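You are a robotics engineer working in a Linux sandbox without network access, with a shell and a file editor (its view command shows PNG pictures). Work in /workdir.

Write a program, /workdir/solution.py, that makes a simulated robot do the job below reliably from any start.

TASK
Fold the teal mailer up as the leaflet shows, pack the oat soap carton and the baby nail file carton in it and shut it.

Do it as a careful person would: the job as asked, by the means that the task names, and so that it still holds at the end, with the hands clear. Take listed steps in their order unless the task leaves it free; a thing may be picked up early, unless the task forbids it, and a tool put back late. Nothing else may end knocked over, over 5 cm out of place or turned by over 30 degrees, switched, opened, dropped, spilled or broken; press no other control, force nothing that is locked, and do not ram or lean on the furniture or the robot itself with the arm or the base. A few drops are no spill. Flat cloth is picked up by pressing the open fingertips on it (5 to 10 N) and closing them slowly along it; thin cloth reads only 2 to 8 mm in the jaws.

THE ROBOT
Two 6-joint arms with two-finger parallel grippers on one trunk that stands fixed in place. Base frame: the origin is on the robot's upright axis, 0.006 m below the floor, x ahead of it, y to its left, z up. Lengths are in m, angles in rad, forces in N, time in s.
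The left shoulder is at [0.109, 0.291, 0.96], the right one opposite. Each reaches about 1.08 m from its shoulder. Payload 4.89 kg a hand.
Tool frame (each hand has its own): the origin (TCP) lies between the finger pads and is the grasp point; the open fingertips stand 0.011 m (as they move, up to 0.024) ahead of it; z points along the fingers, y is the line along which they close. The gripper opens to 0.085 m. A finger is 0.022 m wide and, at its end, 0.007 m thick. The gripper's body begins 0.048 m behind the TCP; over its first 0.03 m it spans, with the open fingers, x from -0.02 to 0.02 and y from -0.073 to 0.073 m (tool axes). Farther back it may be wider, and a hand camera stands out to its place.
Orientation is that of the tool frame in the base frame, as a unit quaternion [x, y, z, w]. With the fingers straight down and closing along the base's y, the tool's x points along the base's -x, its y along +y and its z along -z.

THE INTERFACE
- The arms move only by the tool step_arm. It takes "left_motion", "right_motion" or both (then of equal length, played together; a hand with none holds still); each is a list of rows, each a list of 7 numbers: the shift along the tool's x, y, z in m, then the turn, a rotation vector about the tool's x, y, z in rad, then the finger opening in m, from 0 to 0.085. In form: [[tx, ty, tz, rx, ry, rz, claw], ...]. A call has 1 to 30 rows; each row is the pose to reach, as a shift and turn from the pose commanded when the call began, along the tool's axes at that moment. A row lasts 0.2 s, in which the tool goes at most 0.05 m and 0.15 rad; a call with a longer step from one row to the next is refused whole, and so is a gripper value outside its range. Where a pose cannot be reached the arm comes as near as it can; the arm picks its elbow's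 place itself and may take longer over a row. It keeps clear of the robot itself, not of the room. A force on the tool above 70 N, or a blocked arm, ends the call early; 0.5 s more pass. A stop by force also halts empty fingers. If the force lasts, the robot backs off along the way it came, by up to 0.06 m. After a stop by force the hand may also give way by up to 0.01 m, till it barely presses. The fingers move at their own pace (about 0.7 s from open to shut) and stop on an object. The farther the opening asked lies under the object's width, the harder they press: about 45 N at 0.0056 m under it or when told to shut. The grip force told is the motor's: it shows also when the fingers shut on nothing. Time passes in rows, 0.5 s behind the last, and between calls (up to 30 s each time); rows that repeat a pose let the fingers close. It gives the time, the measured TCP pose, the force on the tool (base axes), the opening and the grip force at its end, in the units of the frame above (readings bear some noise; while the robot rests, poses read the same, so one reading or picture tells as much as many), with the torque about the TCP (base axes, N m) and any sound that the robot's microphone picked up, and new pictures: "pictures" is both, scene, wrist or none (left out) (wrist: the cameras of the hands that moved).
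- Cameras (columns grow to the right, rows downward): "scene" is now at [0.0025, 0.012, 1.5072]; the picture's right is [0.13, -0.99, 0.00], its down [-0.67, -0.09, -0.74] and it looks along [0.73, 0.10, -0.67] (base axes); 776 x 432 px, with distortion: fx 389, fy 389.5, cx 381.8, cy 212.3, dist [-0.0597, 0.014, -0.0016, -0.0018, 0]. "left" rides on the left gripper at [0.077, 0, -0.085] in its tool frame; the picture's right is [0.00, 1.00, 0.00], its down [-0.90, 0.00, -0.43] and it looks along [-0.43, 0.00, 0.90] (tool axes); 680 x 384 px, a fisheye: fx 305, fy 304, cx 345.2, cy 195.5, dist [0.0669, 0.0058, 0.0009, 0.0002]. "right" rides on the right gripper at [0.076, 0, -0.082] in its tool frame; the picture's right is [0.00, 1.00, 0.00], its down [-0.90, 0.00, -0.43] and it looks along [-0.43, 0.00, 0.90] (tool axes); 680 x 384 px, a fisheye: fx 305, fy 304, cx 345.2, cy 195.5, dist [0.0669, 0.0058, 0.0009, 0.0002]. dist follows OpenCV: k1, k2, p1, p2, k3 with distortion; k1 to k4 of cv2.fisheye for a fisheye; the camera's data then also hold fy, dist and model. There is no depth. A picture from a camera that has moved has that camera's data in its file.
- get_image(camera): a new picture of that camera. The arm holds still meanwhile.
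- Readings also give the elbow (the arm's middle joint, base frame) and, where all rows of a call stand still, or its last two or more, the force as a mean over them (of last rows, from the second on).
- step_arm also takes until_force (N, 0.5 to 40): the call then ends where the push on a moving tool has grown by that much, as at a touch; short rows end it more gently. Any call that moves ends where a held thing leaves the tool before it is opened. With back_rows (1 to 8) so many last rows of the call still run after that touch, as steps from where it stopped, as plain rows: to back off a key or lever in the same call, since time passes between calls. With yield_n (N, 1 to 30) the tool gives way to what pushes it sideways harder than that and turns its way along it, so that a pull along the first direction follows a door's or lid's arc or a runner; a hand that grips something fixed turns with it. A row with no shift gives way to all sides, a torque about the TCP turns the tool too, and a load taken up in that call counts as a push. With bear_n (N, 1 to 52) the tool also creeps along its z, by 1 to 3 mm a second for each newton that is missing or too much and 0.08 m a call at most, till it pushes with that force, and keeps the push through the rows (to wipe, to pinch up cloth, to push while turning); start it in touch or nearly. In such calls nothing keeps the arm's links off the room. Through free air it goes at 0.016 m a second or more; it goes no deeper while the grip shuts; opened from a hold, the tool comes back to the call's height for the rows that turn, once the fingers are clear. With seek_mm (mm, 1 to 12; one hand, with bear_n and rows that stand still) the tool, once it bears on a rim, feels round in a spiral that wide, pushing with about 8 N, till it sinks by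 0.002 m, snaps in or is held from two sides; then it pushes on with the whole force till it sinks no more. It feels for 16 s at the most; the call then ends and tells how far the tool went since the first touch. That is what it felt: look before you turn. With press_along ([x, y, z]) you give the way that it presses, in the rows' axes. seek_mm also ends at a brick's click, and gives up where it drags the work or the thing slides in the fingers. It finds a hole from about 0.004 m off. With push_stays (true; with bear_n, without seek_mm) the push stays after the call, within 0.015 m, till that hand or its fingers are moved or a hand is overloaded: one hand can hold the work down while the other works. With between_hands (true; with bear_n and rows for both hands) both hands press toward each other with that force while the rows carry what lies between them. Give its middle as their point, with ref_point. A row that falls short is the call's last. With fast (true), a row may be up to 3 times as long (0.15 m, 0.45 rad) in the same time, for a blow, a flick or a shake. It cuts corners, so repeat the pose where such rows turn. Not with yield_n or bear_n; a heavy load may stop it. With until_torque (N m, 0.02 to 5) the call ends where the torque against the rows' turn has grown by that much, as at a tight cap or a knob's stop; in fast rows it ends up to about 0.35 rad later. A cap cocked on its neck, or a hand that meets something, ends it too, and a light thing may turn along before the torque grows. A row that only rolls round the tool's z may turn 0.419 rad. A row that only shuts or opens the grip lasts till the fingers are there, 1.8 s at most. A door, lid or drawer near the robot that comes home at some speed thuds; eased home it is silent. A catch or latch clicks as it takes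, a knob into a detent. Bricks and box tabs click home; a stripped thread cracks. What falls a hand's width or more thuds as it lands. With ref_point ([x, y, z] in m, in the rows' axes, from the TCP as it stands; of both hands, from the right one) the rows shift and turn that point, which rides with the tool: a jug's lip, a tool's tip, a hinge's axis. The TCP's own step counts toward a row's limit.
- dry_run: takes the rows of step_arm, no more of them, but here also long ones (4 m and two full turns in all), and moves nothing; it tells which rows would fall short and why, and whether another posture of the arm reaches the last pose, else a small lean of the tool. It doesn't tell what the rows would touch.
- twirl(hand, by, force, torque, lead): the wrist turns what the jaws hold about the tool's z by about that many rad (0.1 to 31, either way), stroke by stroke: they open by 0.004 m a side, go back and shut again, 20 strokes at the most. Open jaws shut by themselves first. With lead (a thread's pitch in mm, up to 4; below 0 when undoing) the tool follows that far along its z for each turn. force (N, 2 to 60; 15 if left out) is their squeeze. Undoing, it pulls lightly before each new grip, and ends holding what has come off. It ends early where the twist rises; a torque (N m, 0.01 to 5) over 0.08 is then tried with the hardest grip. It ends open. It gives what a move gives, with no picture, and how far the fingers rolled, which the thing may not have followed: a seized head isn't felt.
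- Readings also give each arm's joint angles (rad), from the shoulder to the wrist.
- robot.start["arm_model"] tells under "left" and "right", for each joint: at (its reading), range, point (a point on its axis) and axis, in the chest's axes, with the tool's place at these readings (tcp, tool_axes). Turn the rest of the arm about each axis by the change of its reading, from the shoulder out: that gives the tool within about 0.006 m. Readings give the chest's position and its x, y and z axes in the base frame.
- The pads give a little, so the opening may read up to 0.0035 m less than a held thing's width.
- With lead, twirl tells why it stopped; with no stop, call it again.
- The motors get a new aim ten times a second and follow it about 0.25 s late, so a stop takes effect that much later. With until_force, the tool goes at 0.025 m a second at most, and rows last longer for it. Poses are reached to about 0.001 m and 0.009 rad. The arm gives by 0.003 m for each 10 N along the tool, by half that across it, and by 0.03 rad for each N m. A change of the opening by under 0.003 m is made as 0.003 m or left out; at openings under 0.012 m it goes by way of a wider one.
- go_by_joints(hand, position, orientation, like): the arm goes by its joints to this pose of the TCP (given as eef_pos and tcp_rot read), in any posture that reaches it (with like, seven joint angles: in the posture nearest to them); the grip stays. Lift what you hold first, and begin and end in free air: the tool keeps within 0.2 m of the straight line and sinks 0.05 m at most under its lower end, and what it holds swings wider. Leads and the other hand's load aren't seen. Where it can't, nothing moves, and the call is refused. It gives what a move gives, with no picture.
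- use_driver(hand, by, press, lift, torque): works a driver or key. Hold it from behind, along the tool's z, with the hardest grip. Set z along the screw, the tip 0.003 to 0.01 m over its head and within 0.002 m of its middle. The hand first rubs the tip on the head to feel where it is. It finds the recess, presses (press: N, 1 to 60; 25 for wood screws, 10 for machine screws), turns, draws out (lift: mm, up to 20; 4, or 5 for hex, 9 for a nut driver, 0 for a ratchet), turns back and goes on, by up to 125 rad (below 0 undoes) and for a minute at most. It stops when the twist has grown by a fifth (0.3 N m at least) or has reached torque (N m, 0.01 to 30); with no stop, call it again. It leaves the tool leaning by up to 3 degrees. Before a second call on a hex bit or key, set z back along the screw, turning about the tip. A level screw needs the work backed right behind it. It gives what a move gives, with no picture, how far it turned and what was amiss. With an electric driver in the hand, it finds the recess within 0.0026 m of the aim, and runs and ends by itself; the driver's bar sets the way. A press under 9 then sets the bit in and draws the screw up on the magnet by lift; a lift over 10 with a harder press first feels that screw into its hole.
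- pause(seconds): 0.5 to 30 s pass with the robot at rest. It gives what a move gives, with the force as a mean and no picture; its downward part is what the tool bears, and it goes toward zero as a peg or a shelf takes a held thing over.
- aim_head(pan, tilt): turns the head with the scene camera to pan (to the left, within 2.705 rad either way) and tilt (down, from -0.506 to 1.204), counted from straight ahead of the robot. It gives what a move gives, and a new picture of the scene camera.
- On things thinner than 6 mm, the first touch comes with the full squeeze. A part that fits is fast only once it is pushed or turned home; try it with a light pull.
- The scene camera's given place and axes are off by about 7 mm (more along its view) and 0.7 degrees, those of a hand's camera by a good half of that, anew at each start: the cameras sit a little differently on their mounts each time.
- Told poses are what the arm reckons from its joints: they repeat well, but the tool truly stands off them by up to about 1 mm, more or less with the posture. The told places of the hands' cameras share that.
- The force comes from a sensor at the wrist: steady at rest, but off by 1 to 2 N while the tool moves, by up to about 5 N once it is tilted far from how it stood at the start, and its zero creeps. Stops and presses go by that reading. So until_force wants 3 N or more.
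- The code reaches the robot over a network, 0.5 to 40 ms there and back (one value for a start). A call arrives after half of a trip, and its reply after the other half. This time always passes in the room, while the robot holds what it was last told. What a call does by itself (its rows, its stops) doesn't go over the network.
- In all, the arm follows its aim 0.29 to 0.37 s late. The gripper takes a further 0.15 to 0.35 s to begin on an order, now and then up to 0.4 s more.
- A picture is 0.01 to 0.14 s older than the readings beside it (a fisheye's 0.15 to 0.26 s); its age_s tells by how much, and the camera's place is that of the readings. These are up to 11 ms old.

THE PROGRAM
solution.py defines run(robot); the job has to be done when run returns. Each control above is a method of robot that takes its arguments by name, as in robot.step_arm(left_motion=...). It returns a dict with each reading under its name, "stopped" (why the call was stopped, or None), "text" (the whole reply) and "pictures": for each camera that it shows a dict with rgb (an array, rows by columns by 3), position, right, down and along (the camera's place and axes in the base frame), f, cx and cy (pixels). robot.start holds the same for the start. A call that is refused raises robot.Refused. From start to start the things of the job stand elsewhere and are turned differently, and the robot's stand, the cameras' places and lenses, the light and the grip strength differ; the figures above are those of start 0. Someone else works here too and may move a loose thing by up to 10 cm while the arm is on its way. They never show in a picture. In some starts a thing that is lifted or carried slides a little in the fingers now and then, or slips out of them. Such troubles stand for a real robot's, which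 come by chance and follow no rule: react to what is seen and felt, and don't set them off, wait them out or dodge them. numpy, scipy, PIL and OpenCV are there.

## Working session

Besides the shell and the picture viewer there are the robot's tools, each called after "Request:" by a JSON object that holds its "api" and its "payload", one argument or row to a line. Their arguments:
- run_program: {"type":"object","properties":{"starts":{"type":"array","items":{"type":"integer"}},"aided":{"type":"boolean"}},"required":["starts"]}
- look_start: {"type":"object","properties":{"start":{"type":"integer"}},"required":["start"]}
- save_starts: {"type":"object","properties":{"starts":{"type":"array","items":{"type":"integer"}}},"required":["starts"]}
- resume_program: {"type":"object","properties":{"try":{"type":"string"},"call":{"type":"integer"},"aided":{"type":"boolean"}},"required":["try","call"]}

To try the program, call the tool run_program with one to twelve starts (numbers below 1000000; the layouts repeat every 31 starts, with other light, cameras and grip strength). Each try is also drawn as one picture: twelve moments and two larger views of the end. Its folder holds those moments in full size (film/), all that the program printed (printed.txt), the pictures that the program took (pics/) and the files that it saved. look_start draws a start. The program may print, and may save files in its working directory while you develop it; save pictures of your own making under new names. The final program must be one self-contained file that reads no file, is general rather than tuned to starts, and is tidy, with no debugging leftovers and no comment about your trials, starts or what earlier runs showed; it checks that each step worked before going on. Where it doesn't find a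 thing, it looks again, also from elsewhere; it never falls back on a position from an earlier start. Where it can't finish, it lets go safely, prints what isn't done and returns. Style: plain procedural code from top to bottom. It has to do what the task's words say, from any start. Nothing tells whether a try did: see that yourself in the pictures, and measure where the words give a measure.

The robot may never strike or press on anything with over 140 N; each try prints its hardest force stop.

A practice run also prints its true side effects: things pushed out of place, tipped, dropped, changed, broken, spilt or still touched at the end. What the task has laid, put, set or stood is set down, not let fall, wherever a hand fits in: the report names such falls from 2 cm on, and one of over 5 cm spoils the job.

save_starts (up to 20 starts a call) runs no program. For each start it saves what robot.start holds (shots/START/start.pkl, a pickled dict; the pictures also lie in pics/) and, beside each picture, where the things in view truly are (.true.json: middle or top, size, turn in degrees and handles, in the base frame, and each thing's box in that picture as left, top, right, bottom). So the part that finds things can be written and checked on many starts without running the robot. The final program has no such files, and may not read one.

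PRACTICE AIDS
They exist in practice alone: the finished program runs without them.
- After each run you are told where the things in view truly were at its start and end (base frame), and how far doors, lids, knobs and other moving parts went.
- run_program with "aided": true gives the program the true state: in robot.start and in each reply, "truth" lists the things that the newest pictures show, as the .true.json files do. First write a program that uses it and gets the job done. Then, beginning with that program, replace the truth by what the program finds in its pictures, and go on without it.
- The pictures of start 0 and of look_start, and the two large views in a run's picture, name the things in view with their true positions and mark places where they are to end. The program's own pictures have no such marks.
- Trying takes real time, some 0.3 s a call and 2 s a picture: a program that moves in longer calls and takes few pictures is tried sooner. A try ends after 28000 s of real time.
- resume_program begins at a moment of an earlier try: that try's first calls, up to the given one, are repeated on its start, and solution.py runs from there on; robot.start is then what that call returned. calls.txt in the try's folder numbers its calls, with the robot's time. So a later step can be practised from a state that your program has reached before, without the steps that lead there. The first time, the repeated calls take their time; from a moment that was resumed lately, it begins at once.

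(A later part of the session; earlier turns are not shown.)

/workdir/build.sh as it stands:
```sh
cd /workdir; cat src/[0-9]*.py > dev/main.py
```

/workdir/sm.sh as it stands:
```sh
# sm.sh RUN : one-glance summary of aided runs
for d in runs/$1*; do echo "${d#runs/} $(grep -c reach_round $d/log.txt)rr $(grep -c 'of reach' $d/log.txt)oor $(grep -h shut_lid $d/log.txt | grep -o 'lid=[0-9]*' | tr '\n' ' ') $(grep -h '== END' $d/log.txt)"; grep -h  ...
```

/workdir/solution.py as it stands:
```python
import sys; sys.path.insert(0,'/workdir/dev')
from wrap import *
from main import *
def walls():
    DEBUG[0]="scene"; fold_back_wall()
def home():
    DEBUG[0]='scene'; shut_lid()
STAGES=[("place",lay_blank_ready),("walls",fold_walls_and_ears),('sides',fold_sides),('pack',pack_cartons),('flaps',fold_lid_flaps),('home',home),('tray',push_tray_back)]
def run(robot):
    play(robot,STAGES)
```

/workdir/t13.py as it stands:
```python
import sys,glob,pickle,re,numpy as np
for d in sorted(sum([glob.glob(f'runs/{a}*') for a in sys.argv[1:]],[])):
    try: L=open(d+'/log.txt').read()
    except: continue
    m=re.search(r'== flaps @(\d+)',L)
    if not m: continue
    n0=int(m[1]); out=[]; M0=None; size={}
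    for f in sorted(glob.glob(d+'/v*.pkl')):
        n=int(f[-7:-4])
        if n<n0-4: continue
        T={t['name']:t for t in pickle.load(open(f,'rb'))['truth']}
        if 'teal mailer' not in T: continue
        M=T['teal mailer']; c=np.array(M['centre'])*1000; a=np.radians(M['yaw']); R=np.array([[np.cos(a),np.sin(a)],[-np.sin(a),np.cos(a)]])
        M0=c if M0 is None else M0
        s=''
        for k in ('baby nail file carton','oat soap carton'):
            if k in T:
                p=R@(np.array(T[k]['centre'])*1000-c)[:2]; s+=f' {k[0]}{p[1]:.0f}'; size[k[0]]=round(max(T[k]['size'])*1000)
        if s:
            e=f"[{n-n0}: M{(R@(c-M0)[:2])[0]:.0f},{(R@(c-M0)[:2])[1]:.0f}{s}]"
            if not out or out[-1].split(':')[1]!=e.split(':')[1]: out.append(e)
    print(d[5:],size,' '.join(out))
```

Request:
{"api": "run_program", "payload": {
  "starts": [227,247,1001,1002,1003,1004,1005,1006,1007,1009],
  "aided": true
}}

```text
start 227: the program ran to its end; ended at 678 s after 379 calls; force stops 1, the hardest at 79 N; side effects: none; picture: runs/084_start227/film.png
truly, at the start (base frame, m): teal mailer middle [0.776, 0.308, 0.744], turned -67.0 degrees; oat soap carton middle [0.872, -0.063, 0.756], turned -90.0 degrees; teal mailer inside top [0.78, 0.31, 0.746], turned -67.0 degrees; baby nail file carton middle [0.871, -0.167, 0.755], turned -90.0 degrees; teal mailer left front ear middle [0.651, 0.379, 0.744], turned to -0.0 degrees (shut 90.0, open 0.0); teal mailer front wall middle [0.696, 0.273, 0.744], turned to -0.0 degrees (shut 90.0, open 0.0); teal mailer left outer wall middle [0.726, 0.423, 0.744], turned to 0.0 degrees (shut 90.0, open 0.0); teal mailer left wall top middle [0.712, 0.455, 0.744], turned to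 -0.0 degrees (shut 90.0, open 0.0); teal mailer left inner wall middle [0.699, 0.486, 0.744], turned to -0.0 degrees (shut 90.0, open 0.0); teal mailer left back ear middle [0.81, 0.448, 0.744], turned to 0.0 degrees (shut 90.0, open 0.0); teal mailer right front ear middle [0.742, 0.168, 0.744], turned to -0.0 degrees (shut 90.0, open 0.0); gift tray middle [0.871, -0.115, 0.747], turned -90.0 degrees; teal mailer back wall middle [0.857, 0.343, 0.744], turned to -0.0 degrees (shut 90.0, open 0.0); teal mailer right outer wall middle [0.826, 0.194, 0.744], turned to 0.0 degrees (shut 90.0, open 0.0); teal mailer right wall top middle [0.84, 0.162, 0.744], turned to -0.0 degrees (shut 90.0, open 0.0); teal mailer left lid wing middle [0.894, 0.474, 0.744], turned to 0.0 degrees (shut 90.0, open 0.0)
truly, at the end (base frame, m): teal mailer middle [0.758, 0.218, 0.744], turned -97.0 degrees; teal mailer right wall top middle [0.748, 0.128, 0.807], turned to 85.9 degrees (shut 90.0, open 0.0); teal mailer left wall top middle [0.769, 0.307, 0.807], turned to 86.3 degrees (shut 90.0, open 0.0); teal mailer left outer wall middle [0.769, 0.311, 0.776], turned to 89.6 degrees (shut 90.0, open 0.0); teal mailer right outer wall middle [0.748, 0.125, 0.776], turned to 89.6 degrees (shut 90.0, open 0.0); teal mailer right lid wing middle [0.75, 0.135, 0.782], turned to 87.9 degrees (shut 90.0, open 0.0); teal mailer right inner wall middle [0.748, 0.131, 0.777], turned to 94.5 degrees (shut 90.0, open 0.0); teal mailer left inner wall middle [0.768, 0.303, 0.777], turned to 93.1 degrees (shut 90.0, open 0.0); teal mailer lid middle [0.759, 0.218, 0.805], turned to 91.3 degrees (shut 90.0, open 0.0); teal mailer front wall middle [0.702, 0.224, 0.775], turned to 89.3 degrees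 (shut 90.0, open 0.0); gift tray middle [0.871, -0.115, 0.747], turned -90.0 degrees
truly, parts that move: teal mailer left front ear turns from 90 (shut) to 0 (open) degrees: -0 at the start, -0 to 143.4 on the way, 89.5 at the end; teal mailer front wall turns from 90 (shut) to 0 (open) degrees: -0 at the start, -0 to 129.2 on the way, 89.3 at the end; teal mailer left outer wall turns from 90 (shut) to 0 (open) degrees: 0 at the start, 0 to 90.5 on the way, 89.6 at the end; teal mailer left wall top turns from 90 (shut) to 0 (open) degrees: -0 at the start, -0.3 to 88.9 on the way, 86.3 at the end; teal mailer left inner wall turns from 90 (shut) to 0 (open) degrees: -0 at the start, -0 to 140.4 on the way, 93.1 at the end; teal mailer left back ear turns from 90 (shut) to 0 (open) degrees: 0 at the start, 0 to 145.1 on the way, 89.5 at the end; teal mailer right front ear turns from 90 (shut) to 0 (open) degrees: -0 at the start, -0 to 142.2 on the way, 89.5 at the end; teal mailer back wall turns from 90 (shut) to 0 (open) degrees: -0 at the start, -0 to 131.8 on the way, 91.1 at the end

start 247: the program ran to its end; ended at 698 s after 382 calls; force stops 0; side effects: none; picture: runs/084_start247/film.png
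truly, at the start (base frame, m): teal mailer middle [0.729, 0.426, 0.733], turned -107.0 degrees; oat soap carton middle [0.897, 0.058, 0.746], turned 140.0 degrees; teal mailer inside top [0.733, 0.425, 0.735], turned -107.0 degrees; baby nail file carton middle [0.827, 0.117, 0.744], turned 140.0 degrees; teal mailer right front ear middle [0.612, 0.343, 0.733], turned to -0.0 degrees (shut 90.0, open 0.0); teal mailer front wall middle [0.645, 0.453, 0.733], turned to -0.0 degrees (shut 90.0, open 0.0); teal mailer right outer wall middle [0.692, 0.307, 0.733], turned to 0.0 degrees (shut 90.0, open 0.0); teal mailer right wall top middle [0.681, 0.274, 0.733], turned to -0.0 degrees (shut 90.0, open 0.0); gift tray middle [0.862, 0.087, 0.736], turned 140.0 degrees; teal mailer right inner wall middle [0.671, 0.241, 0.733], turned to -0.0 degrees (shut 90.0, open 0.0); teal mailer left front ear middle [0.68, 0.562, 0.733], turned to -0.0 degrees (shut 90.0, open 0.0); teal mailer right back ear middle [0.777, 0.291, 0.733], turned to 0.0 degrees (shut 90.0, open 0.0); teal mailer left outer wall middle [0.766, 0.546, 0.733], turned to 0.0 degrees (shut 90.0, open 0.0); teal mailer back wall middle [0.813, 0.4, 0.733], turned to -0.0 degrees (shut 90.0, open 0.0); teal mailer left wall top middle [0.777, 0.579, 0.733], turned to -0.0 degrees (shut 90.0, open 0.0); teal mailer left inner wall middle [0.787, 0.612, 0.733], turned to -0.0 degrees (shut 90.0, open 0.0)
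truly, at the end (base frame, m): teal mailer middle [0.705, 0.361, 0.733], turned -91.0 degrees; teal mailer inside top [0.709, 0.361, 0.735], turned -91.0 degrees; teal mailer left wall top middle [0.707, 0.451, 0.797], turned to 79.6 degrees (shut 90.0, open 0.0); teal mailer left outer wall middle [0.707, 0.454, 0.765], turned to 89.6 degrees (shut 90.0, open 0.0); teal mailer left inner wall middle [0.707, 0.447, 0.766], turned to 99.7 degrees (shut 90.0, open 0.0); teal mailer lid middle [0.705, 0.361, 0.794], turned to 91.2 degrees (shut 90.0, open 0.0); teal mailer front wall middle [0.648, 0.362, 0.764], turned to 89.2 degrees (shut 90.0, open 0.0); teal mailer right wall top middle [0.703, 0.271, 0.797], turned to 81.8 degrees (shut 90.0, open 0.0); teal mailer right inner wall middle [0.703, 0.274, 0.766], turned to 98.6 degrees (shut 90.0, open 0.0); teal mailer right outer wall middle [0.703, 0.267, 0.765], turned to 89.7 degrees (shut 90.0, open 0.0)
truly, parts that move: teal mailer right front ear turns from 90 (shut) to 0 (open) degrees: -0 at the start, -0 to 140 on the way, 89.5 at the end; teal mailer front wall turns from 90 (shut) to 0 (open) degrees: -0 at the start, -0 to 126.2 on the way, 89.2 at the end; teal mailer right outer wall turns from 90 (shut) to 0 (open) degrees: 0 at the start, 0 to 90.4 on the way, 89.7 at the end; teal mailer right wall top turns from 90 (shut) to 0 (open) degrees: -0 at the start, -0.3 to 81.8 on the way, 81.8 at the end; teal mailer right inner wall turns from 90 (shut) to 0 (open) degrees: -0 at the start, -0 to 137.6 on the way, 98.6 at the end; teal mailer left front ear turns from 90 (shut) to 0 (open) degrees: -0 at the start, -0 to 145.3 on the way, 89.5 at the end; teal mailer right back ear turns from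 90 (shut) to 0 (open) degrees: 0 at the start, 0 to 143.5 on the way, 89.5 at the end; teal mailer left outer wall turns from 90 (shut) to 0 (open) degrees: 0 at the start, 0 to 90.4 on the way, 89.6 at the end

start 1001: the program ran to its end; ended at 667 s after 374 calls; force stops 0; side effects: none; picture: runs/084_start1001/film.png
truly, at the start (base frame, m): teal mailer middle [0.683, 0.18, 0.744], turned -85.0 degrees; oat soap carton middle [0.685, -0.233, 0.758], turned -19.0 degrees; teal mailer inside top [0.687, 0.18, 0.745], turned -85.0 degrees; baby nail file carton middle [0.779, -0.266, 0.755], turned -19.0 degrees; gift tray middle [0.732, -0.249, 0.747], turned -19.0 degrees; teal mailer front wall middle [0.595, 0.172, 0.744], turned to -0.0 degrees (shut 90.0, open 0.0); teal mailer left front ear middle [0.587, 0.287, 0.744], turned to -0.0 degrees (shut 90.0, open 0.0); teal mailer right front ear middle [0.606, 0.058, 0.744], turned to -0.0 degrees (shut 90.0, open 0.0); teal mailer right inner wall middle [0.698, -0.014, 0.744], turned to -0.0 degrees (shut 90.0, open 0.0); teal mailer left outer wall middle [0.672, 0.304, 0.744], turned to 0.0 degrees (shut 90.0, open 0.0); teal mailer right wall top middle [0.696, 0.02, 0.744], turned to -0.0 degrees (shut 90.0, open 0.0); teal mailer left wall top middle [0.67, 0.339, 0.744], turned to -0.0 degrees (shut 90.0, open 0.0); teal mailer right outer wall middle [0.693, 0.055, 0.744], turned to 0.0 degrees (shut 90.0, open 0.0); teal mailer left inner wall middle [0.667, 0.373, 0.744], turned to -0.0 degrees (shut 90.0, open 0.0); teal mailer back wall middle [0.771, 0.187, 0.744], turned to -0.0 degrees (shut 90.0, open 0.0); teal mailer left back ear middle [0.76, 0.301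, 0.744], turned to 0.0 degrees (shut 90.0, open 0.0)
truly, at the end (base frame, m): teal mailer middle [0.683, 0.187, 0.744], turned -95.0 degrees; teal mailer left wall top middle [0.692, 0.277, 0.807], turned to 93.4 degrees (shut 90.0, open 0.0); teal mailer right wall top middle [0.675, 0.098, 0.807], turned to 92.9 degrees (shut 90.0, open 0.0); teal mailer left outer wall middle [0.692, 0.281, 0.776], turned to 89.6 degrees (shut 90.0, open 0.0); teal mailer right outer wall middle [0.674, 0.094, 0.776], turned to 89.6 degrees (shut 90.0, open 0.0); teal mailer right lid wing middle [0.676, 0.105, 0.781], turned to 87.9 degrees (shut 90.0, open 0.0); teal mailer left inner wall middle [0.692, 0.273, 0.776], turned to 85.9 degrees (shut 90.0, open 0.0); teal mailer right inner wall middle [0.675, 0.101, 0.776], turned to 87.5 degrees (shut 90.0, open 0.0); teal mailer lid middle [0.684, 0.187, 0.805], turned to 91.3 degrees (shut 90.0, open 0.0); teal mailer front wall middle [0.627, 0.193, 0.775], turned to 89.3 degrees (shut 90.0, open 0.0); gift tray middle [0.732, -0.249, 0.747], turned -19.0 degrees
truly, parts that move: teal mailer front wall turns from 90 (shut) to 0 (open) degrees: -0 at the start, -0 to 128 on the way, 89.3 at the end; teal mailer left front ear turns from 90 (shut) to 0 (open) degrees: -0 at the start, -0 to 144.4 on the way, 89.5 at the end; teal mailer right front ear turns from 90 (shut) to 0 (open) degrees: -0 at the start, -0 to 142.6 on the way, 89.5 at the end; teal mailer right inner wall turns from 90 (shut) to 0 (open) degrees: -0 at the start, -0 to 138.8 on the way, 87.5 at the end; teal mailer left outer wall turns from 90 (shut) to 0 (open) degrees: 0 at the start, 0 to 90.5 on the way, 89.6 at the end; teal mailer right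 wall top turns from 90 (shut) to 0 (open) degrees: -0 at the start, -0 to 94.7 on the way, 92.9 at the end; teal mailer left wall top turns from 90 (shut) to 0 (open) degrees: -0 at the start, -0.3 to 95.1 on the way, 93.4 at the end; teal mailer right outer wall turns from 90 (shut) to 0 (open) degrees: 0 at the start, 0 to 90.5 on the way, 89.6 at the end

start 1002: the program ran to its end; ended at 652 s after 358 calls; force stops 0; side effects: none; picture: runs/084_start1002/film.png
truly, at the start (base frame, m): teal mailer middle [0.776, 0.309, 0.744], turned -66.0 degrees; oat soap carton middle [0.872, -0.063, 0.756], turned -90.0 degrees; teal mailer inside top [0.78, 0.31, 0.746], turned -66.0 degrees; baby nail file carton middle [0.871, -0.167, 0.755], turned -90.0 degrees; teal mailer left front ear middle [0.651, 0.379, 0.744], turned to -0.0 degrees (shut 90.0, open 0.0); teal mailer left wall top middle [0.712, 0.455, 0.744], turned to -0.0 degrees (shut 90.0, open 0.0); teal mailer left inner wall middle [0.698, 0.487, 0.744], turned to -0.0 degrees (shut 90.0, open 0.0); teal mailer left outer wall middle [0.726, 0.423, 0.744], turned to 0.0 degrees (shut 90.0, open 0.0); gift tray middle [0.871, -0.115, 0.747], turned -90.0 degrees; teal mailer front wall middle [0.696, 0.274, 0.744], turned to -0.0 degrees (shut 90.0, open 0.0); teal mailer left back ear middle [0.81, 0.449, 0.744], turned to 0.0 degrees (shut 90.0, open 0.0); teal mailer back wall middle [0.857, 0.344, 0.744], turned to -0.0 degrees (shut 90.0, open 0.0); teal mailer left lid wing middle [0.894, 0.475, 0.744], turned to 0.0 degrees (shut 90.0, open 0.0); teal mailer right front ear middle [0.742, 0.169, 0.744], turned to -0.0 degrees (shut 90.0, open 0.0); teal mailer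 lid middle [0.936, 0.378, 0.744], turned to -0.0 degrees (shut 90.0, open 0.0); teal mailer right outer wall middle [0.826, 0.194, 0.744], turned to 0.0 degrees (shut 90.0, open 0.0)
truly, at the end (base frame, m): teal mailer middle [0.775, 0.221, 0.744], turned -99.0 degrees; teal mailer right wall top middle [0.76, 0.132, 0.808], turned to 83.0 degrees (shut 90.0, open 0.0); teal mailer left wall top middle [0.789, 0.31, 0.807], turned to 93.4 degrees (shut 90.0, open 0.0); teal mailer left outer wall middle [0.79, 0.314, 0.776], turned to 89.6 degrees (shut 90.0, open 0.0); teal mailer right outer wall middle [0.76, 0.129, 0.776], turned to 89.7 degrees (shut 90.0, open 0.0); teal mailer right lid wing middle [0.763, 0.139, 0.782], turned to 87.9 degrees (shut 90.0, open 0.0); teal mailer right inner wall middle [0.761, 0.136, 0.777], turned to 97.4 degrees (shut 90.0, open 0.0); teal mailer left inner wall middle [0.789, 0.307, 0.776], turned to 86.2 degrees (shut 90.0, open 0.0); teal mailer lid middle [0.775, 0.221, 0.805], turned to 91.3 degrees (shut 90.0, open 0.0); teal mailer front wall middle [0.719, 0.231, 0.775], turned to 89.3 degrees (shut 90.0, open 0.0); gift tray middle [0.871, -0.115, 0.747], turned -90.0 degrees
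truly, parts that move: teal mailer left front ear turns from 90 (shut) to 0 (open) degrees: -0 at the start, -0 to 143.8 on the way, 89.5 at the end; teal mailer left wall top turns from 90 (shut) to 0 (open) degrees: -0 at the start, -0.4 to 95 on the way, 93.4 at the end; teal mailer left inner wall turns from 90 (shut) to 0 (open) degrees: -0 at the start, -0 to 141.4 on the way, 86.2 at the end; teal mailer left outer wall turns from 90 (shut) to 0 (open) degrees: 0 at the start, 0 to 90.5 on the way, 89.6 at the end; teal mailer front wall turns from 90 (shut) to 0 (open) degrees: -0 at the start, -0 to 126.5 on the way, 89.3 at the end; teal mailer left back ear turns from 90 (shut) to 0 (open) degrees: 0 at the start, 0 to 144.4 on the way, 89.5 at the end; teal mailer back wall turns from 90 (shut) to 0 (open) degrees: -0 at the start, -0 to 131.5 on the way, 91.1 at the end; teal mailer left lid wing turns from 90 (shut) to 0 (open) degrees: 0 at the start, 0 to 94.2 on the way, 88.8 at the end

start 1003: the program ran to its end; ended at 658 s after 360 calls; force stops 0; side effects: none; picture: runs/084_start1003/film.png
truly, at the start (base frame, m): teal mailer middle [0.709, -0.102, 0.736], turned -97.0 degrees; oat soap carton middle [0.619, -0.453, 0.749], turned -7.0 degrees; teal mailer inside top [0.713, -0.102, 0.737], turned -97.0 degrees; baby nail file carton middle [0.712, -0.465, 0.747], turned -7.0 degrees; teal mailer left front ear middle [0.638, 0.023, 0.736], turned to -0.0 degrees (shut 90.0, open 0.0); teal mailer left wall top middle [0.73, 0.057, 0.736], turned to -0.0 degrees (shut 90.0, open 0.0); teal mailer left outer wall middle [0.725, 0.022, 0.736], turned to 0.0 degrees (shut 90.0, open 0.0); teal mailer left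 inner wall middle [0.734, 0.091, 0.736], turned to -0.0 degrees (shut 90.0, open 0.0); teal mailer front wall middle [0.622, -0.09, 0.736], turned to -0.0 degrees (shut 90.0, open 0.0); teal mailer left back ear middle [0.81, 0.001, 0.736], turned to 0.0 degrees (shut 90.0, open 0.0); gift tray middle [0.666, -0.459, 0.739], turned -7.0 degrees; teal mailer back wall middle [0.797, -0.113, 0.736], turned to -0.0 degrees (shut 90.0, open 0.0); teal mailer right front ear middle [0.609, -0.205, 0.736], turned to -0.0 degrees (shut 90.0, open 0.0); teal mailer right inner wall middle [0.685, -0.294, 0.736], turned to -0.0 degrees (shut 90.0, open 0.0); teal mailer left lid wing middle [0.896, -0.019, 0.736], turned to 0.0 degrees (shut 90.0, open 0.0); teal mailer right outer wall middle [0.694, -0.226, 0.736], turned to 0.0 degrees (shut 90.0, open 0.0)
truly, at the end (base frame, m): teal mailer middle [0.722, 0.019, 0.736], turned -101.0 degrees; teal mailer right wall top middle [0.706, -0.07, 0.799], turned to 82.4 degrees (shut 90.0, open 0.0); teal mailer left wall top middle [0.739, 0.107, 0.799], turned to 79.4 degrees (shut 90.0, open 0.0); teal mailer right outer wall middle [0.705, -0.073, 0.768], turned to 89.7 degrees (shut 90.0, open 0.0); teal mailer left outer wall middle [0.74, 0.111, 0.768], turned to 89.7 degrees (shut 90.0, open 0.0); teal mailer right lid wing middle [0.708, -0.063, 0.773], turned to 87.9 degrees (shut 90.0, open 0.0); teal mailer right inner wall middle [0.706, -0.067, 0.769], turned to 98.0 degrees (shut 90.0, open 0.0); teal mailer left inner wall middle [0.738, 0.104, 0.769], turned to 99.8 degrees (shut 90.0, open 0.0); teal mailer lid middle [0.723, 0.019, 0.797], turned to 91.3 degrees (shut 90.0, open 0.0); teal mailer front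 wall middle [0.667, 0.029, 0.767], turned to 89.3 degrees (shut 90.0, open 0.0); gift tray middle [0.666, -0.459, 0.739], turned -7.0 degrees
truly, parts that move: teal mailer left front ear turns from 90 (shut) to 0 (open) degrees: -0 at the start, -0 to 143.9 on the way, 89.5 at the end; teal mailer left wall top turns from 90 (shut) to 0 (open) degrees: -0 at the start, -0.2 to 80.8 on the way, 79.4 at the end; teal mailer left outer wall turns from 90 (shut) to 0 (open) degrees: 0 at the start, 0 to 90.4 on the way, 89.7 at the end; teal mailer left inner wall turns from 90 (shut) to 0 (open) degrees: -0 at the start, -0 to 141 on the way, 99.8 at the end; teal mailer front wall turns from 90 (shut) to 0 (open) degrees: -0 at the start, -0 to 131.7 on the way, 89.3 at the end; teal mailer left back ear turns from 90 (shut) to 0 (open) degrees: 0 at the start, 0 to 143.6 on the way, 89.5 at the end; teal mailer back wall turns from 90 (shut) to 0 (open) degrees: -0 at the start, -0 to 129.2 on the way, 91 at the end; teal mailer right front ear turns from 90 (shut) to 0 (open) degrees: -0 at the start, -0 to 142.9 on the way, 89.5 at the end

start 1004: the program ran to its end; ended at 648 s after 359 calls; force stops 0; side effects: none; picture: runs/084_start1004/film.png
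truly, at the start (base frame, m): teal mailer middle [0.741, -0.043, 0.739], turned -123.0 degrees; oat soap carton middle [0.7, -0.434, 0.753], turned 70.0 degrees; teal mailer inside top [0.744, -0.045, 0.741], turned -123.0 degrees; baby nail file carton middle [0.734, -0.342, 0.75], turned 70.0 degrees; gift tray middle [0.717, -0.388, 0.742], turned 70.0 degrees; teal mailer front wall middle [0.667, 0.005, 0.739], turned to -0.0 degrees (shut 90.0, open 0.0); teal mailer left front ear middle [0.731, 0.101, 0.739], turned to -0.0 degrees (shut 90.0, open 0.0); teal mailer right front ear middle [0.606, -0.092, 0.739], turned to -0.0 degrees (shut 90.0, open 0.0); teal mailer right inner wall middle [0.636, -0.206, 0.739], turned to -0.0 degrees (shut 90.0, open 0.0); teal mailer right wall top middle [0.654, -0.177, 0.739], turned to -0.0 degrees (shut 90.0, open 0.0); teal mailer left outer wall middle [0.809, 0.062, 0.739], turned to 0.0 degrees (shut 90.0, open 0.0); teal mailer right back ear middle [0.751, -0.186, 0.739], turned to 0.0 degrees (shut 90.0, open 0.0); teal mailer right lid wing middle [0.831, -0.226, 0.739], turned to 0.0 degrees (shut 90.0, open 0.0); teal mailer right outer wall middle [0.673, -0.148, 0.739], turned to 0.0 degrees (shut 90.0, open 0.0); teal mailer left wall top middle [0.828, 0.091, 0.739], turned to -0.0 degrees (shut 90.0, open 0.0); teal mailer left inner wall middle [0.847, 0.12, 0.739], turned to -0.0 degrees (shut 90.0, open 0.0)
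truly, at the end (base frame, m): teal mailer middle [0.721, 0.013, 0.739], turned -97.0 degrees; teal mailer right wall top middle [0.71, -0.077, 0.802], turned to 86.0 degrees (shut 90.0, open 0.0); teal mailer left wall top middle [0.732, 0.102, 0.802], turned to 91.7 degrees (shut 90.0, open 0.0); teal mailer right outer wall middle [0.71, -0.08, 0.771], turned to 89.6 degrees (shut 90.0, open 0.0); teal mailer left outer wall middle [0.733, 0.105, 0.771], turned to 89.6 degrees (shut 90.0, open 0.0); teal mailer right lid wing middle [0.712, -0.07, 0.777], turned to 87.9 degrees (shut 90.0, open 0.0); teal mailer right inner wall middle [0.711, -0.074, 0.772], turned to 94.4 degrees (shut 90.0, open 0.0); teal mailer left inner wall middle [0.732, 0.098, 0.771], turned to 88.0 degrees (shut 90.0, open 0.0); teal mailer lid middle [0.722, 0.013, 0.8], turned to 91.2 degrees (shut 90.0, open 0.0); teal mailer front wall middle [0.665, 0.019, 0.77], turned to 89.2 degrees (shut 90.0, open 0.0); gift tray middle [0.717, -0.388, 0.742], turned 70.0 degrees
truly, parts that move: teal mailer front wall turns from 90 (shut) to 0 (open) degrees: -0 at the start, -0 to 132.2 on the way, 89.2 at the end; teal mailer left front ear turns from 90 (shut) to 0 (open) degrees: -0 at the start, -0 to 144.1 on the way, 89.5 at the end; teal mailer right front ear turns from 90 (shut) to 0 (open) degrees: -0 at the start, -0 to 141.8 on the way, 89.5 at the end; teal mailer right inner wall turns from 90 (shut) to 0 (open) degrees: -0 at the start, -0 to 141.1 on the way, 94.4 at the end; teal mailer right wall top turns from 90 (shut) to 0 (open) degrees: -0 at the start, -0.2 to 86.3 on the way, 86 at the end; teal mailer left outer wall turns from 90 (shut) to 0 (open) degrees: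 0 at the start, 0 to 90.5 on the way, 89.6 at the end; teal mailer right back ear turns from 90 (shut) to 0 (open) degrees: 0 at the start, 0 to 142.4 on the way, 89.5 at the end; teal mailer right lid wing turns from 90 (shut) to 0 (open) degrees: 0 at the start, 0 to 93.4 on the way, 87.9 at the end

start 1005: the program ran to its end; ended at 642 s after 355 calls; force stops 0; side effects: none; picture: runs/084_start1005/film.png
truly, at the start (base frame, m): teal mailer middle [0.708, 0.298, 0.749], turned -90.0 degrees; oat soap carton middle [0.974, 0.016, 0.761], turned 156.0 degrees; teal mailer inside top [0.712, 0.298, 0.75], turned -90.0 degrees; baby nail file carton middle [0.891, 0.053, 0.76], turned 156.0 degrees; teal mailer left front ear middle [0.622, 0.413, 0.749], turned to -0.0 degrees (shut 90.0, open 0.0); teal mailer front wall middle [0.621, 0.298, 0.749], turned to -0.0 degrees (shut 90.0, open 0.0); teal mailer left outer wall middle [0.709, 0.423, 0.749], turned to 0.0 degrees (shut 90.0, open 0.0); teal mailer left wall top middle [0.709, 0.457, 0.749], turned to -0.0 degrees (shut 90.0, open 0.0); teal mailer left inner wall middle [0.709, 0.492, 0.749], turned to -0.0 degrees (shut 90.0, open 0.0); teal mailer right inner wall middle [0.708, 0.103, 0.749], turned to -0.0 degrees (shut 90.0, open 0.0); teal mailer right front ear middle [0.621, 0.183, 0.749], turned to -0.0 degrees (shut 90.0, open 0.0); teal mailer right wall top middle [0.708, 0.138, 0.749], turned to -0.0 degrees (shut 90.0, open 0.0); teal mailer left back ear middle [0.795, 0.412, 0.749], turned to 0.0 degrees (shut 90.0, open 0.0); teal mailer right outer wall middle [0.708, 0.173, 0.749], turned to 0.0 degrees (shut 90.0, open 0.0); teal mailer back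 wall middle [0.796, 0.297, 0.749], turned to -0.0 degrees (shut 90.0, open 0.0); teal mailer right back ear middle [0.794, 0.182, 0.749], turned to 0.0 degrees (shut 90.0, open 0.0)
truly, at the end (base frame, m): teal mailer middle [0.707, 0.28, 0.749], turned -82.0 degrees; teal mailer right wall top middle [0.719, 0.19, 0.812], turned to 92.6 degrees (shut 90.0, open 0.0); teal mailer left wall top middle [0.694, 0.369, 0.812], turned to 79.2 degrees (shut 90.0, open 0.0); teal mailer right outer wall middle [0.72, 0.187, 0.78], turned to 89.6 degrees (shut 90.0, open 0.0); teal mailer left outer wall middle [0.694, 0.372, 0.78], turned to 89.7 degrees (shut 90.0, open 0.0); teal mailer right lid wing middle [0.719, 0.198, 0.786], turned to 87.9 degrees (shut 90.0, open 0.0); teal mailer right inner wall middle [0.719, 0.194, 0.78], turned to 87.8 degrees (shut 90.0, open 0.0); teal mailer left inner wall middle [0.695, 0.365, 0.782], turned to 100.0 degrees (shut 90.0, open 0.0); teal mailer lid middle [0.707, 0.28, 0.809], turned to 91.3 degrees (shut 90.0, open 0.0); teal mailer front wall middle [0.65, 0.272, 0.78], turned to 89.3 degrees (shut 90.0, open 0.0); gift tray middle [0.932, 0.034, 0.752], turned 156.0 degrees
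truly, parts that move: teal mailer left front ear turns from 90 (shut) to 0 (open) degrees: -0 at the start, -0 to 143.6 on the way, 89.5 at the end; teal mailer front wall turns from 90 (shut) to 0 (open) degrees: -0 at the start, -0 to 128.7 on the way, 89.3 at the end; teal mailer left outer wall turns from 90 (shut) to 0 (open) degrees: 0 at the start, 0 to 90.6 on the way, 89.7 at the end; teal mailer left wall top turns from 90 (shut) to 0 (open) degrees: -0 at the start, -0.3 to 80.6 on the way, 79.2 at the end; teal mailer left inner wall turns from 90 (shut) to 0 (open) degrees: -0 at the start, -0 to 138.8 on the way, 100 at the end; teal mailer right inner wall turns from 90 (shut) to 0 (open) degrees: -0 at the start, -0 to 138.7 on the way, 87.8 at the end; teal mailer right front ear turns from 90 (shut) to 0 (open) degrees: -0 at the start, -0 to 143.3 on the way, 89.5 at the end; teal mailer right wall top turns from 90 (shut) to 0 (open) degrees: -0 at the start, -0 to 94.6 on the way, 92.6 at the end

start 1006: the program ran to its end; ended at 697 s after 372 calls; force stops 0; side effects: none; picture: runs/084_start1006/film.png
truly, at the start (base frame, m): teal mailer middle [0.747, 0.135, 0.735], turned -112.0 degrees; oat soap carton middle [0.766, -0.25, 0.749], turned 26.0 degrees; teal mailer inside top [0.751, 0.134, 0.737], turned -112.0 degrees; baby nail file carton middle [0.855, -0.206, 0.746], turned 26.0 degrees; teal mailer left front ear middle [0.71, 0.274, 0.735], turned to -0.0 degrees (shut 90.0, open 0.0); teal mailer front wall middle [0.666, 0.168, 0.735], turned to -0.0 degrees (shut 90.0, open 0.0); gift tray middle [0.811, -0.228, 0.739], turned 26.0 degrees; teal mailer left outer wall middle [0.794, 0.251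, 0.735], turned to 0.0 degrees (shut 90.0, open 0.0); teal mailer right front ear middle [0.624, 0.061, 0.735], turned to -0.0 degrees (shut 90.0, open 0.0); teal mailer left wall top middle [0.807, 0.283, 0.735], turned to -0.0 degrees (shut 90.0, open 0.0); teal mailer left inner wall middle [0.82, 0.315, 0.735], turned to -0.0 degrees (shut 90.0, open 0.0); teal mailer right inner wall middle [0.674, -0.045, 0.735], turned to -0.0 degrees (shut 90.0, open 0.0); teal mailer right outer wall middle [0.7, 0.019, 0.735], turned to 0.0 degrees (shut 90.0, open 0.0); teal mailer left back ear middle [0.87, 0.209, 0.735], turned to 0.0 degrees (shut 90.0, open 0.0); teal mailer back wall middle [0.829, 0.102, 0.735], turned to -0.0 degrees (shut 90.0, open 0.0); teal mailer right wall top middle [0.687, -0.013, 0.735], turned to -0.0 degrees (shut 90.0, open 0.0)
truly, at the end (base frame, m): teal mailer middle [0.685, 0.133, 0.735], turned -85.0 degrees; teal mailer right wall top middle [0.692, 0.043, 0.799], turned to 82.6 degrees (shut 90.0, open 0.0); teal mailer left wall top middle [0.677, 0.223, 0.798], turned to 92.9 degrees (shut 90.0, open 0.0); teal mailer right outer wall middle [0.692, 0.04, 0.767], turned to 89.7 degrees (shut 90.0, open 0.0); teal mailer left outer wall middle [0.677, 0.227, 0.767], turned to 89.6 degrees (shut 90.0, open 0.0); teal mailer right inner wall middle [0.692, 0.047, 0.768], turned to 97.8 degrees (shut 90.0, open 0.0); teal mailer left inner wall middle [0.678, 0.22, 0.767], turned to 86.8 degrees (shut 90.0, open 0.0); teal mailer lid middle [0.685, 0.133, 0.796], turned to 91.2 degrees (shut 90.0, open 0.0); teal mailer front wall middle [0.628, 0.129, 0.766], turned to 89.2 degrees (shut 90.0, open 0.0); teal mailer back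 wall middle [0.74, 0.138, 0.767], turned to 91.1 degrees (shut 90.0, open 0.0); gift tray middle [0.81, -0.228, 0.739], turned 26.0 degrees
truly, parts that move: teal mailer left front ear turns from 90 (shut) to 0 (open) degrees: -0 at the start, -0 to 143.8 on the way, 89.5 at the end; teal mailer front wall turns from 90 (shut) to 0 (open) degrees: -0 at the start, -0 to 130.1 on the way, 89.2 at the end; teal mailer left outer wall turns from 90 (shut) to 0 (open) degrees: 0 at the start, 0 to 90.5 on the way, 89.6 at the end; teal mailer right front ear turns from 90 (shut) to 0 (open) degrees: -0 at the start, -0 to 143 on the way, 89.5 at the end; teal mailer left wall top turns from 90 (shut) to 0 (open) degrees: -0 at the start, -0.3 to 94.7 on the way, 92.9 at the end; teal mailer left inner wall turns from 90 (shut) to 0 (open) degrees: -0 at the start, -0 to 140.8 on the way, 86.8 at the end; teal mailer right inner wall turns from 90 (shut) to 0 (open) degrees: -0 at the start, -0 to 141.3 on the way, 97.8 at the end; teal mailer right outer wall turns from 90 (shut) to 0 (open) degrees: 0 at the start, 0 to 90.5 on the way, 89.7 at the end

start 1007: the program ran to its end; ended at 655 s after 355 calls; force stops 0; side effects: none; picture: runs/084_start1007/film.png
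truly, at the start (base frame, m): teal mailer middle [0.642, 0.232, 0.748], turned -120.0 degrees; oat soap carton middle [0.82, -0.172, 0.76], turned 111.0 degrees; teal mailer inside top [0.645, 0.23, 0.749], turned -120.0 degrees; baby nail file carton middle [0.784, -0.078, 0.759], turned 111.0 degrees; teal mailer left wall top middle [0.722, 0.371, 0.748], turned to -0.0 degrees (shut 90.0, open 0.0); teal mailer left outer wall middle [0.704, 0.341, 0.748], turned to 0.0 degrees (shut 90.0, open 0.0); teal mailer left front ear middle [0.624, 0.375, 0.748], turned to -0.0 degrees (shut 90.0, open 0.0); teal mailer left inner wall middle [0.739, 0.401, 0.748], turned to -0.0 degrees (shut 90.0, open 0.0); teal mailer left back ear middle [0.774, 0.289, 0.748], turned to 0.0 degrees (shut 90.0, open 0.0); teal mailer front wall middle [0.566, 0.276, 0.748], turned to -0.0 degrees (shut 90.0, open 0.0); teal mailer back wall middle [0.718, 0.188, 0.748], turned to -0.0 degrees (shut 90.0, open 0.0); teal mailer left lid wing middle [0.846, 0.237, 0.748], turned to 0.0 degrees (shut 90.0, open 0.0); teal mailer lid middle [0.793, 0.145, 0.748], turned to -0.0 degrees (shut 90.0, open 0.0); teal mailer right front ear middle [0.51, 0.176, 0.748], turned to -0.0 degrees (shut 90.0, open 0.0); teal mailer right outer wall middle [0.58, 0.124, 0.748], turned to 0.0 degrees (shut 90.0, open 0.0); teal mailer right back ear middle [0.66, 0.09, 0.748], turned to 0.0 degrees (shut 90.0, open 0.0)
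truly, at the end (base frame, m): teal mailer middle [0.666, 0.229, 0.748], turned -101.0 degrees; teal mailer right wall top middle [0.649, 0.141, 0.81], turned to 92.6 degrees (shut 90.0, open 0.0); teal mailer left wall top middle [0.683, 0.318, 0.81], turned to 93.7 degrees (shut 90.0, open 0.0); teal mailer right outer wall middle [0.649, 0.137, 0.779], turned to 89.6 degrees (shut 90.0, open 0.0); teal mailer left outer wall middle [0.683, 0.321, 0.779], turned to 89.6 degrees (shut 90.0, open 0.0); teal mailer right lid wing middle [0.651, 0.148, 0.785], turned to 87.9 degrees (shut 90.0, open 0.0); teal mailer right inner wall middle [0.65, 0.144, 0.779], turned to 87.8 degrees (shut 90.0, open 0.0); teal mailer left inner wall middle [0.682, 0.314, 0.779], turned to 85.6 degrees (shut 90.0, open 0.0); teal mailer lid middle [0.666, 0.229, 0.808], turned to 91.3 degrees (shut 90.0, open 0.0); teal mailer front wall middle [0.61, 0.24, 0.779], turned to 89.3 degrees (shut 90.0, open 0.0); gift tray middle [0.802, -0.125, 0.751], turned 111.0 degrees
truly, parts that move: teal mailer left wall top turns from 90 (shut) to 0 (open) degrees: -0 at the start, -0.2 to 95 on the way, 93.7 at the end; teal mailer left outer wall turns from 90 (shut) to 0 (open) degrees: 0 at the start, 0 to 90.5 on the way, 89.6 at the end; teal mailer left front ear turns from 90 (shut) to 0 (open) degrees: -0 at the start, -0 to 143.7 on the way, 89.5 at the end; teal mailer left inner wall turns from 90 (shut) to 0 (open) degrees: -0 at the start, -0 to 140.7 on the way, 85.6 at the end; teal mailer left back ear turns from 90 (shut) to 0 (open) degrees: 0 at the start, -1.1 to 145.1 on the way, 89.5 at the end; teal mailer front wall turns from 90 (shut) to 0 (open) degrees: -0 at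 the start, -0 to 128.5 on the way, 89.3 at the end; teal mailer back wall turns from 90 (shut) to 0 (open) degrees: -0 at the start, -0 to 134.8 on the way, 91.1 at the end; teal mailer left lid wing turns from 90 (shut) to 0 (open) degrees: 0 at the start, 0 to 95.2 on the way, 89 at the end

start 1009: the program ran to its end; ended at 652 s after 359 calls; force stops 0; side effects: none; picture: runs/084_start1009/film.png
truly, at the start (base frame, m): teal mailer middle [0.696, 0.079, 0.747], turned -92.0 degrees; oat soap carton middle [0.836, -0.267, 0.759], turned 30.0 degrees; teal mailer inside top [0.7, 0.079, 0.748], turned -92.0 degrees; baby nail file carton middle [0.916, -0.221, 0.758], turned 30.0 degrees; teal mailer left front ear middle [0.613, 0.196, 0.747], turned to -0.0 degrees (shut 90.0, open 0.0); teal mailer front wall middle [0.608, 0.081, 0.747], turned to -0.0 degrees (shut 90.0, open 0.0); teal mailer left outer wall middle [0.7, 0.204, 0.747], turned to 0.0 degrees (shut 90.0, open 0.0); teal mailer left wall top middle [0.701, 0.238, 0.747], turned to -0.0 degrees (shut 90.0, open 0.0); teal mailer left inner wall middle [0.702, 0.273, 0.747], turned to -0.0 degrees (shut 90.0, open 0.0); teal mailer right front ear middle [0.606, -0.034, 0.747], turned to -0.0 degrees (shut 90.0, open 0.0); teal mailer left back ear middle [0.786, 0.191, 0.747], turned to 0.0 degrees (shut 90.0, open 0.0); teal mailer back wall middle [0.784, 0.076, 0.747], turned to -0.0 degrees (shut 90.0, open 0.0); teal mailer right outer wall middle [0.692, -0.046, 0.747], turned to 0.0 degrees (shut 90.0, open 0.0); teal mailer right wall top middle [0.691, -0.081, 0.747], turned to -0.0 degrees (shut 90.0, open 0.0); teal mailer right back ear middle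 [0.779, -0.039, 0.747], turned to 0.0 degrees (shut 90.0, open 0.0); teal mailer right inner wall middle [0.69, -0.115, 0.747], turned to -0.0 degrees (shut 90.0, open 0.0)
truly, at the end (base frame, m): teal mailer middle [0.674, 0.085, 0.747], turned -85.0 degrees; teal mailer right wall top middle [0.682, -0.005, 0.81], turned to 83.5 degrees (shut 90.0, open 0.0); teal mailer left wall top middle [0.667, 0.175, 0.81], turned to 92.9 degrees (shut 90.0, open 0.0); teal mailer right outer wall middle [0.682, -0.008, 0.779], turned to 89.6 degrees (shut 90.0, open 0.0); teal mailer left outer wall middle [0.667, 0.178, 0.779], turned to 89.6 degrees (shut 90.0, open 0.0); teal mailer right lid wing middle [0.682, 0.003, 0.784], turned to 87.9 degrees (shut 90.0, open 0.0); teal mailer right inner wall middle [0.681, -0.001, 0.78], turned to 96.9 degrees (shut 90.0, open 0.0); teal mailer left inner wall middle [0.668, 0.171, 0.779], turned to 86.5 degrees (shut 90.0, open 0.0); teal mailer lid middle [0.675, 0.085, 0.808], turned to 91.3 degrees (shut 90.0, open 0.0); teal mailer front wall middle [0.618, 0.081, 0.778], turned to 89.3 degrees (shut 90.0, open 0.0); gift tray middle [0.876, -0.244, 0.75], turned 30.0 degrees
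truly, parts that move: teal mailer left front ear turns from 90 (shut) to 0 (open) degrees: -0 at the start, -0 to 143.2 on the way, 89.5 at the end; teal mailer front wall turns from 90 (shut) to 0 (open) degrees: -0 at the start, -0 to 129.5 on the way, 89.3 at the end; teal mailer left outer wall turns from 90 (shut) to 0 (open) degrees: 0 at the start, 0 to 90.5 on the way, 89.6 at the end; teal mailer left wall top turns from 90 (shut) to 0 (open) degrees: -0 at the start, -0.4 to 94.6 on the way, 92.9 at the end; teal mailer left inner wall turns from 90 (shut) to 0 (open) degrees: -0 at the start, -0 to 140.9 on the way, 86.5 at the end; teal mailer right front ear turns from 90 (shut) to 0 (open) degrees: -0 at the start, -0 to 141.2 on the way, 89.5 at the end; teal mailer left back ear turns from 90 (shut) to 0 (open) degrees: 0 at the start, 0 to 142.9 on the way, 89.5 at the end; teal mailer back wall turns from 90 (shut) to 0 (open) degrees: -0 at the start, -0 to 131.6 on the way, 91.1 at the end
```

```bash
cd /workdir && sh sm.sh 084; python3 t13.py 084 | sed -E 's/(\[-[^]]*\]).*(\[[^]]*b[^]]*o[^]]*\]).*/\1 \2/'
```

```text
084_start1001 6rr 0oor lid=91  == END @374 t=667 real=1916
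084_start1002 6rr 0oor lid=91  == END @358 t=652 real=1882
084_start1003 6rr 0oor lid=91  == END @360 t=658 real=1905
084_start1004 6rr 0oor lid=91  == END @359 t=648 real=1836
084_start1005 6rr 0oor lid=91  == END @355 t=642 real=1898
084_start1006 8rr 0oor lid=91  == END @372 t=697 real=1965
084_start1007 6rr 0oor lid=91  == END @355 t=655 real=1948
084_start1009 6rr 0oor lid=91  == END @359 t=652 real=1857
084_start227 6rr 0oor lid=91  == END @379 t=678 real=1993
191 seat_side:1079 l[-91.5 15.6 16.6] F[-1.2 0.4 6.9] g12.3/0.6 STOP stopped in row 2 (left hand): the force on the tool passed its limit at 79 N (the readings are from a
084_start247 6rr 14oor lid=91  == END @382 t=698 real=2006
084_start1001 {'b': 91, 'o': 75} [-2: M0,0 b9 o12] [34: M-4,19 b7 o11]
084_start1002 {'b': 92, 'o': 78} [-2: M0,0 b8 o14] [53: M-6,25 b4 o10]
084_start1003 {'b': 86, 'o': 74} [-2: M0,0 b10 o13] [54: M-15,24 b8 o12]
084_start1004 {'b': 90, 'o': 78} [-2: M0,0 b9 o13] [53: M2,11 b10 o13]
084_start1005 {'b': 90, 'o': 77} [-2: M0,0 b9 o14] [53: M-1,14 b4 o9]
084_start1006 {'b': 92, 'o': 77} [-2: M0,0 b7 o13] [54: M1,10 b7 o13]
084_start1007 {'b': 82, 'o': 78} [-2: M0,0 b12 o13] [53: M-12,56 b10 o12]
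084_start1009 {'b': 86, 'o': 80} [-2: M0,0 b12 o13] [53: M-2,13 b12 o14]
084_start227 {'b': 92, 'o': 78} [-2: M0,0 b10 o13] [53: M-4,16 b7 o13]
084_start247 {'b': 86, 'o': 71} [-2: M0,0 b11 o12] [35: M12,20 b7 o7]
```

```bash
cd /workdir && sh build.sh && cp dev/main.py solution.py && cp dev/main.py dev/good084.py && wc -l solution.py && python3 -c "import ast;ast.parse(open('solution.py').read())" && head -60 solution.py && grep -n "open(\|import " solution.py
```

```text
1545 solution.py
"""Folds the teal mailer, packs the two cartons in it and shuts it.

Lengths are in mm and angles in degrees. The mailer's frame has its origin on the table under the
middle of the mailer's floor, X to the right, Y toward the lid and Z up. A side is -1 (left) or 1 (right).
"""
import re
from itertools import product
from types import SimpleNamespace

import cv2
import numpy as np
from scipy import ndimage
from scipy.spatial.transform import Rotation

LEFT, RIGHT = 'left', 'right'
HAND = {-1: LEFT, 1: RIGHT}
SIDE = {LEFT: -1, RIGHT: 1}
CAMERAS = ('scene', LEFT, RIGHT)
UP = np.array([0., 0., 1.])
CARD = 3.0  # The card's thickness.
ROLL_AT = 13.0  # The Y at which the fingers roll a side wall.
HINGES = ['front', 'back', 'lid', 'tuck'] + [f'{hand} {part}' for hand in (LEFT, RIGHT) for part in (
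    'front ear', 'back ear', 'outer', 'top', 'inner', 'wing')]
SOAP, FILES = 'oat soap carton', 'baby nail file carton'
USUAL_SIZE = {SOAP: dict(wide=50, long=75, high=21), FILES: dict(wide=45.5, long=85, high=18)}

# The link to the robot, its newest readings and the poses that its hands were last sent to.
arm = SimpleNamespace(robot=None, model=None, now={}, aim={}, heard='')
# All that the cameras measure: the mailer's place, size and hinge angles, and how the cameras sit.
known = {}


class Trouble(Exception):
    """A step of the job did not work."""


def sind(a):
    return np.sin(np.radians(a))


def cosd(a):
    return np.cos(np.radians(a))


def unit(v):
    v = np.asarray(v, float)
    return v / np.linalg.norm(v, axis=-1, keepdims=True)


def turn(axis, angle):
    return Rotation.from_rotvec(np.eye(3)['xyz'.index(axis)] * np.radians(angle))


def to_room(points, state=known):
    return turn('z', state['yaw']).apply(points) + [state['x'], state['y'], state['z']]


def to_mailer(points, state=known):
    return turn('z', -state['yaw']).apply(np.subtract(points, [state['x'], state['y'], state['z']]))

6:import re
7:from itertools import product
8:from types import SimpleNamespace
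10:import cv2
11:import numpy as np
12:from scipy import ndimage
13:from scipy.spatial.transform import Rotation
```

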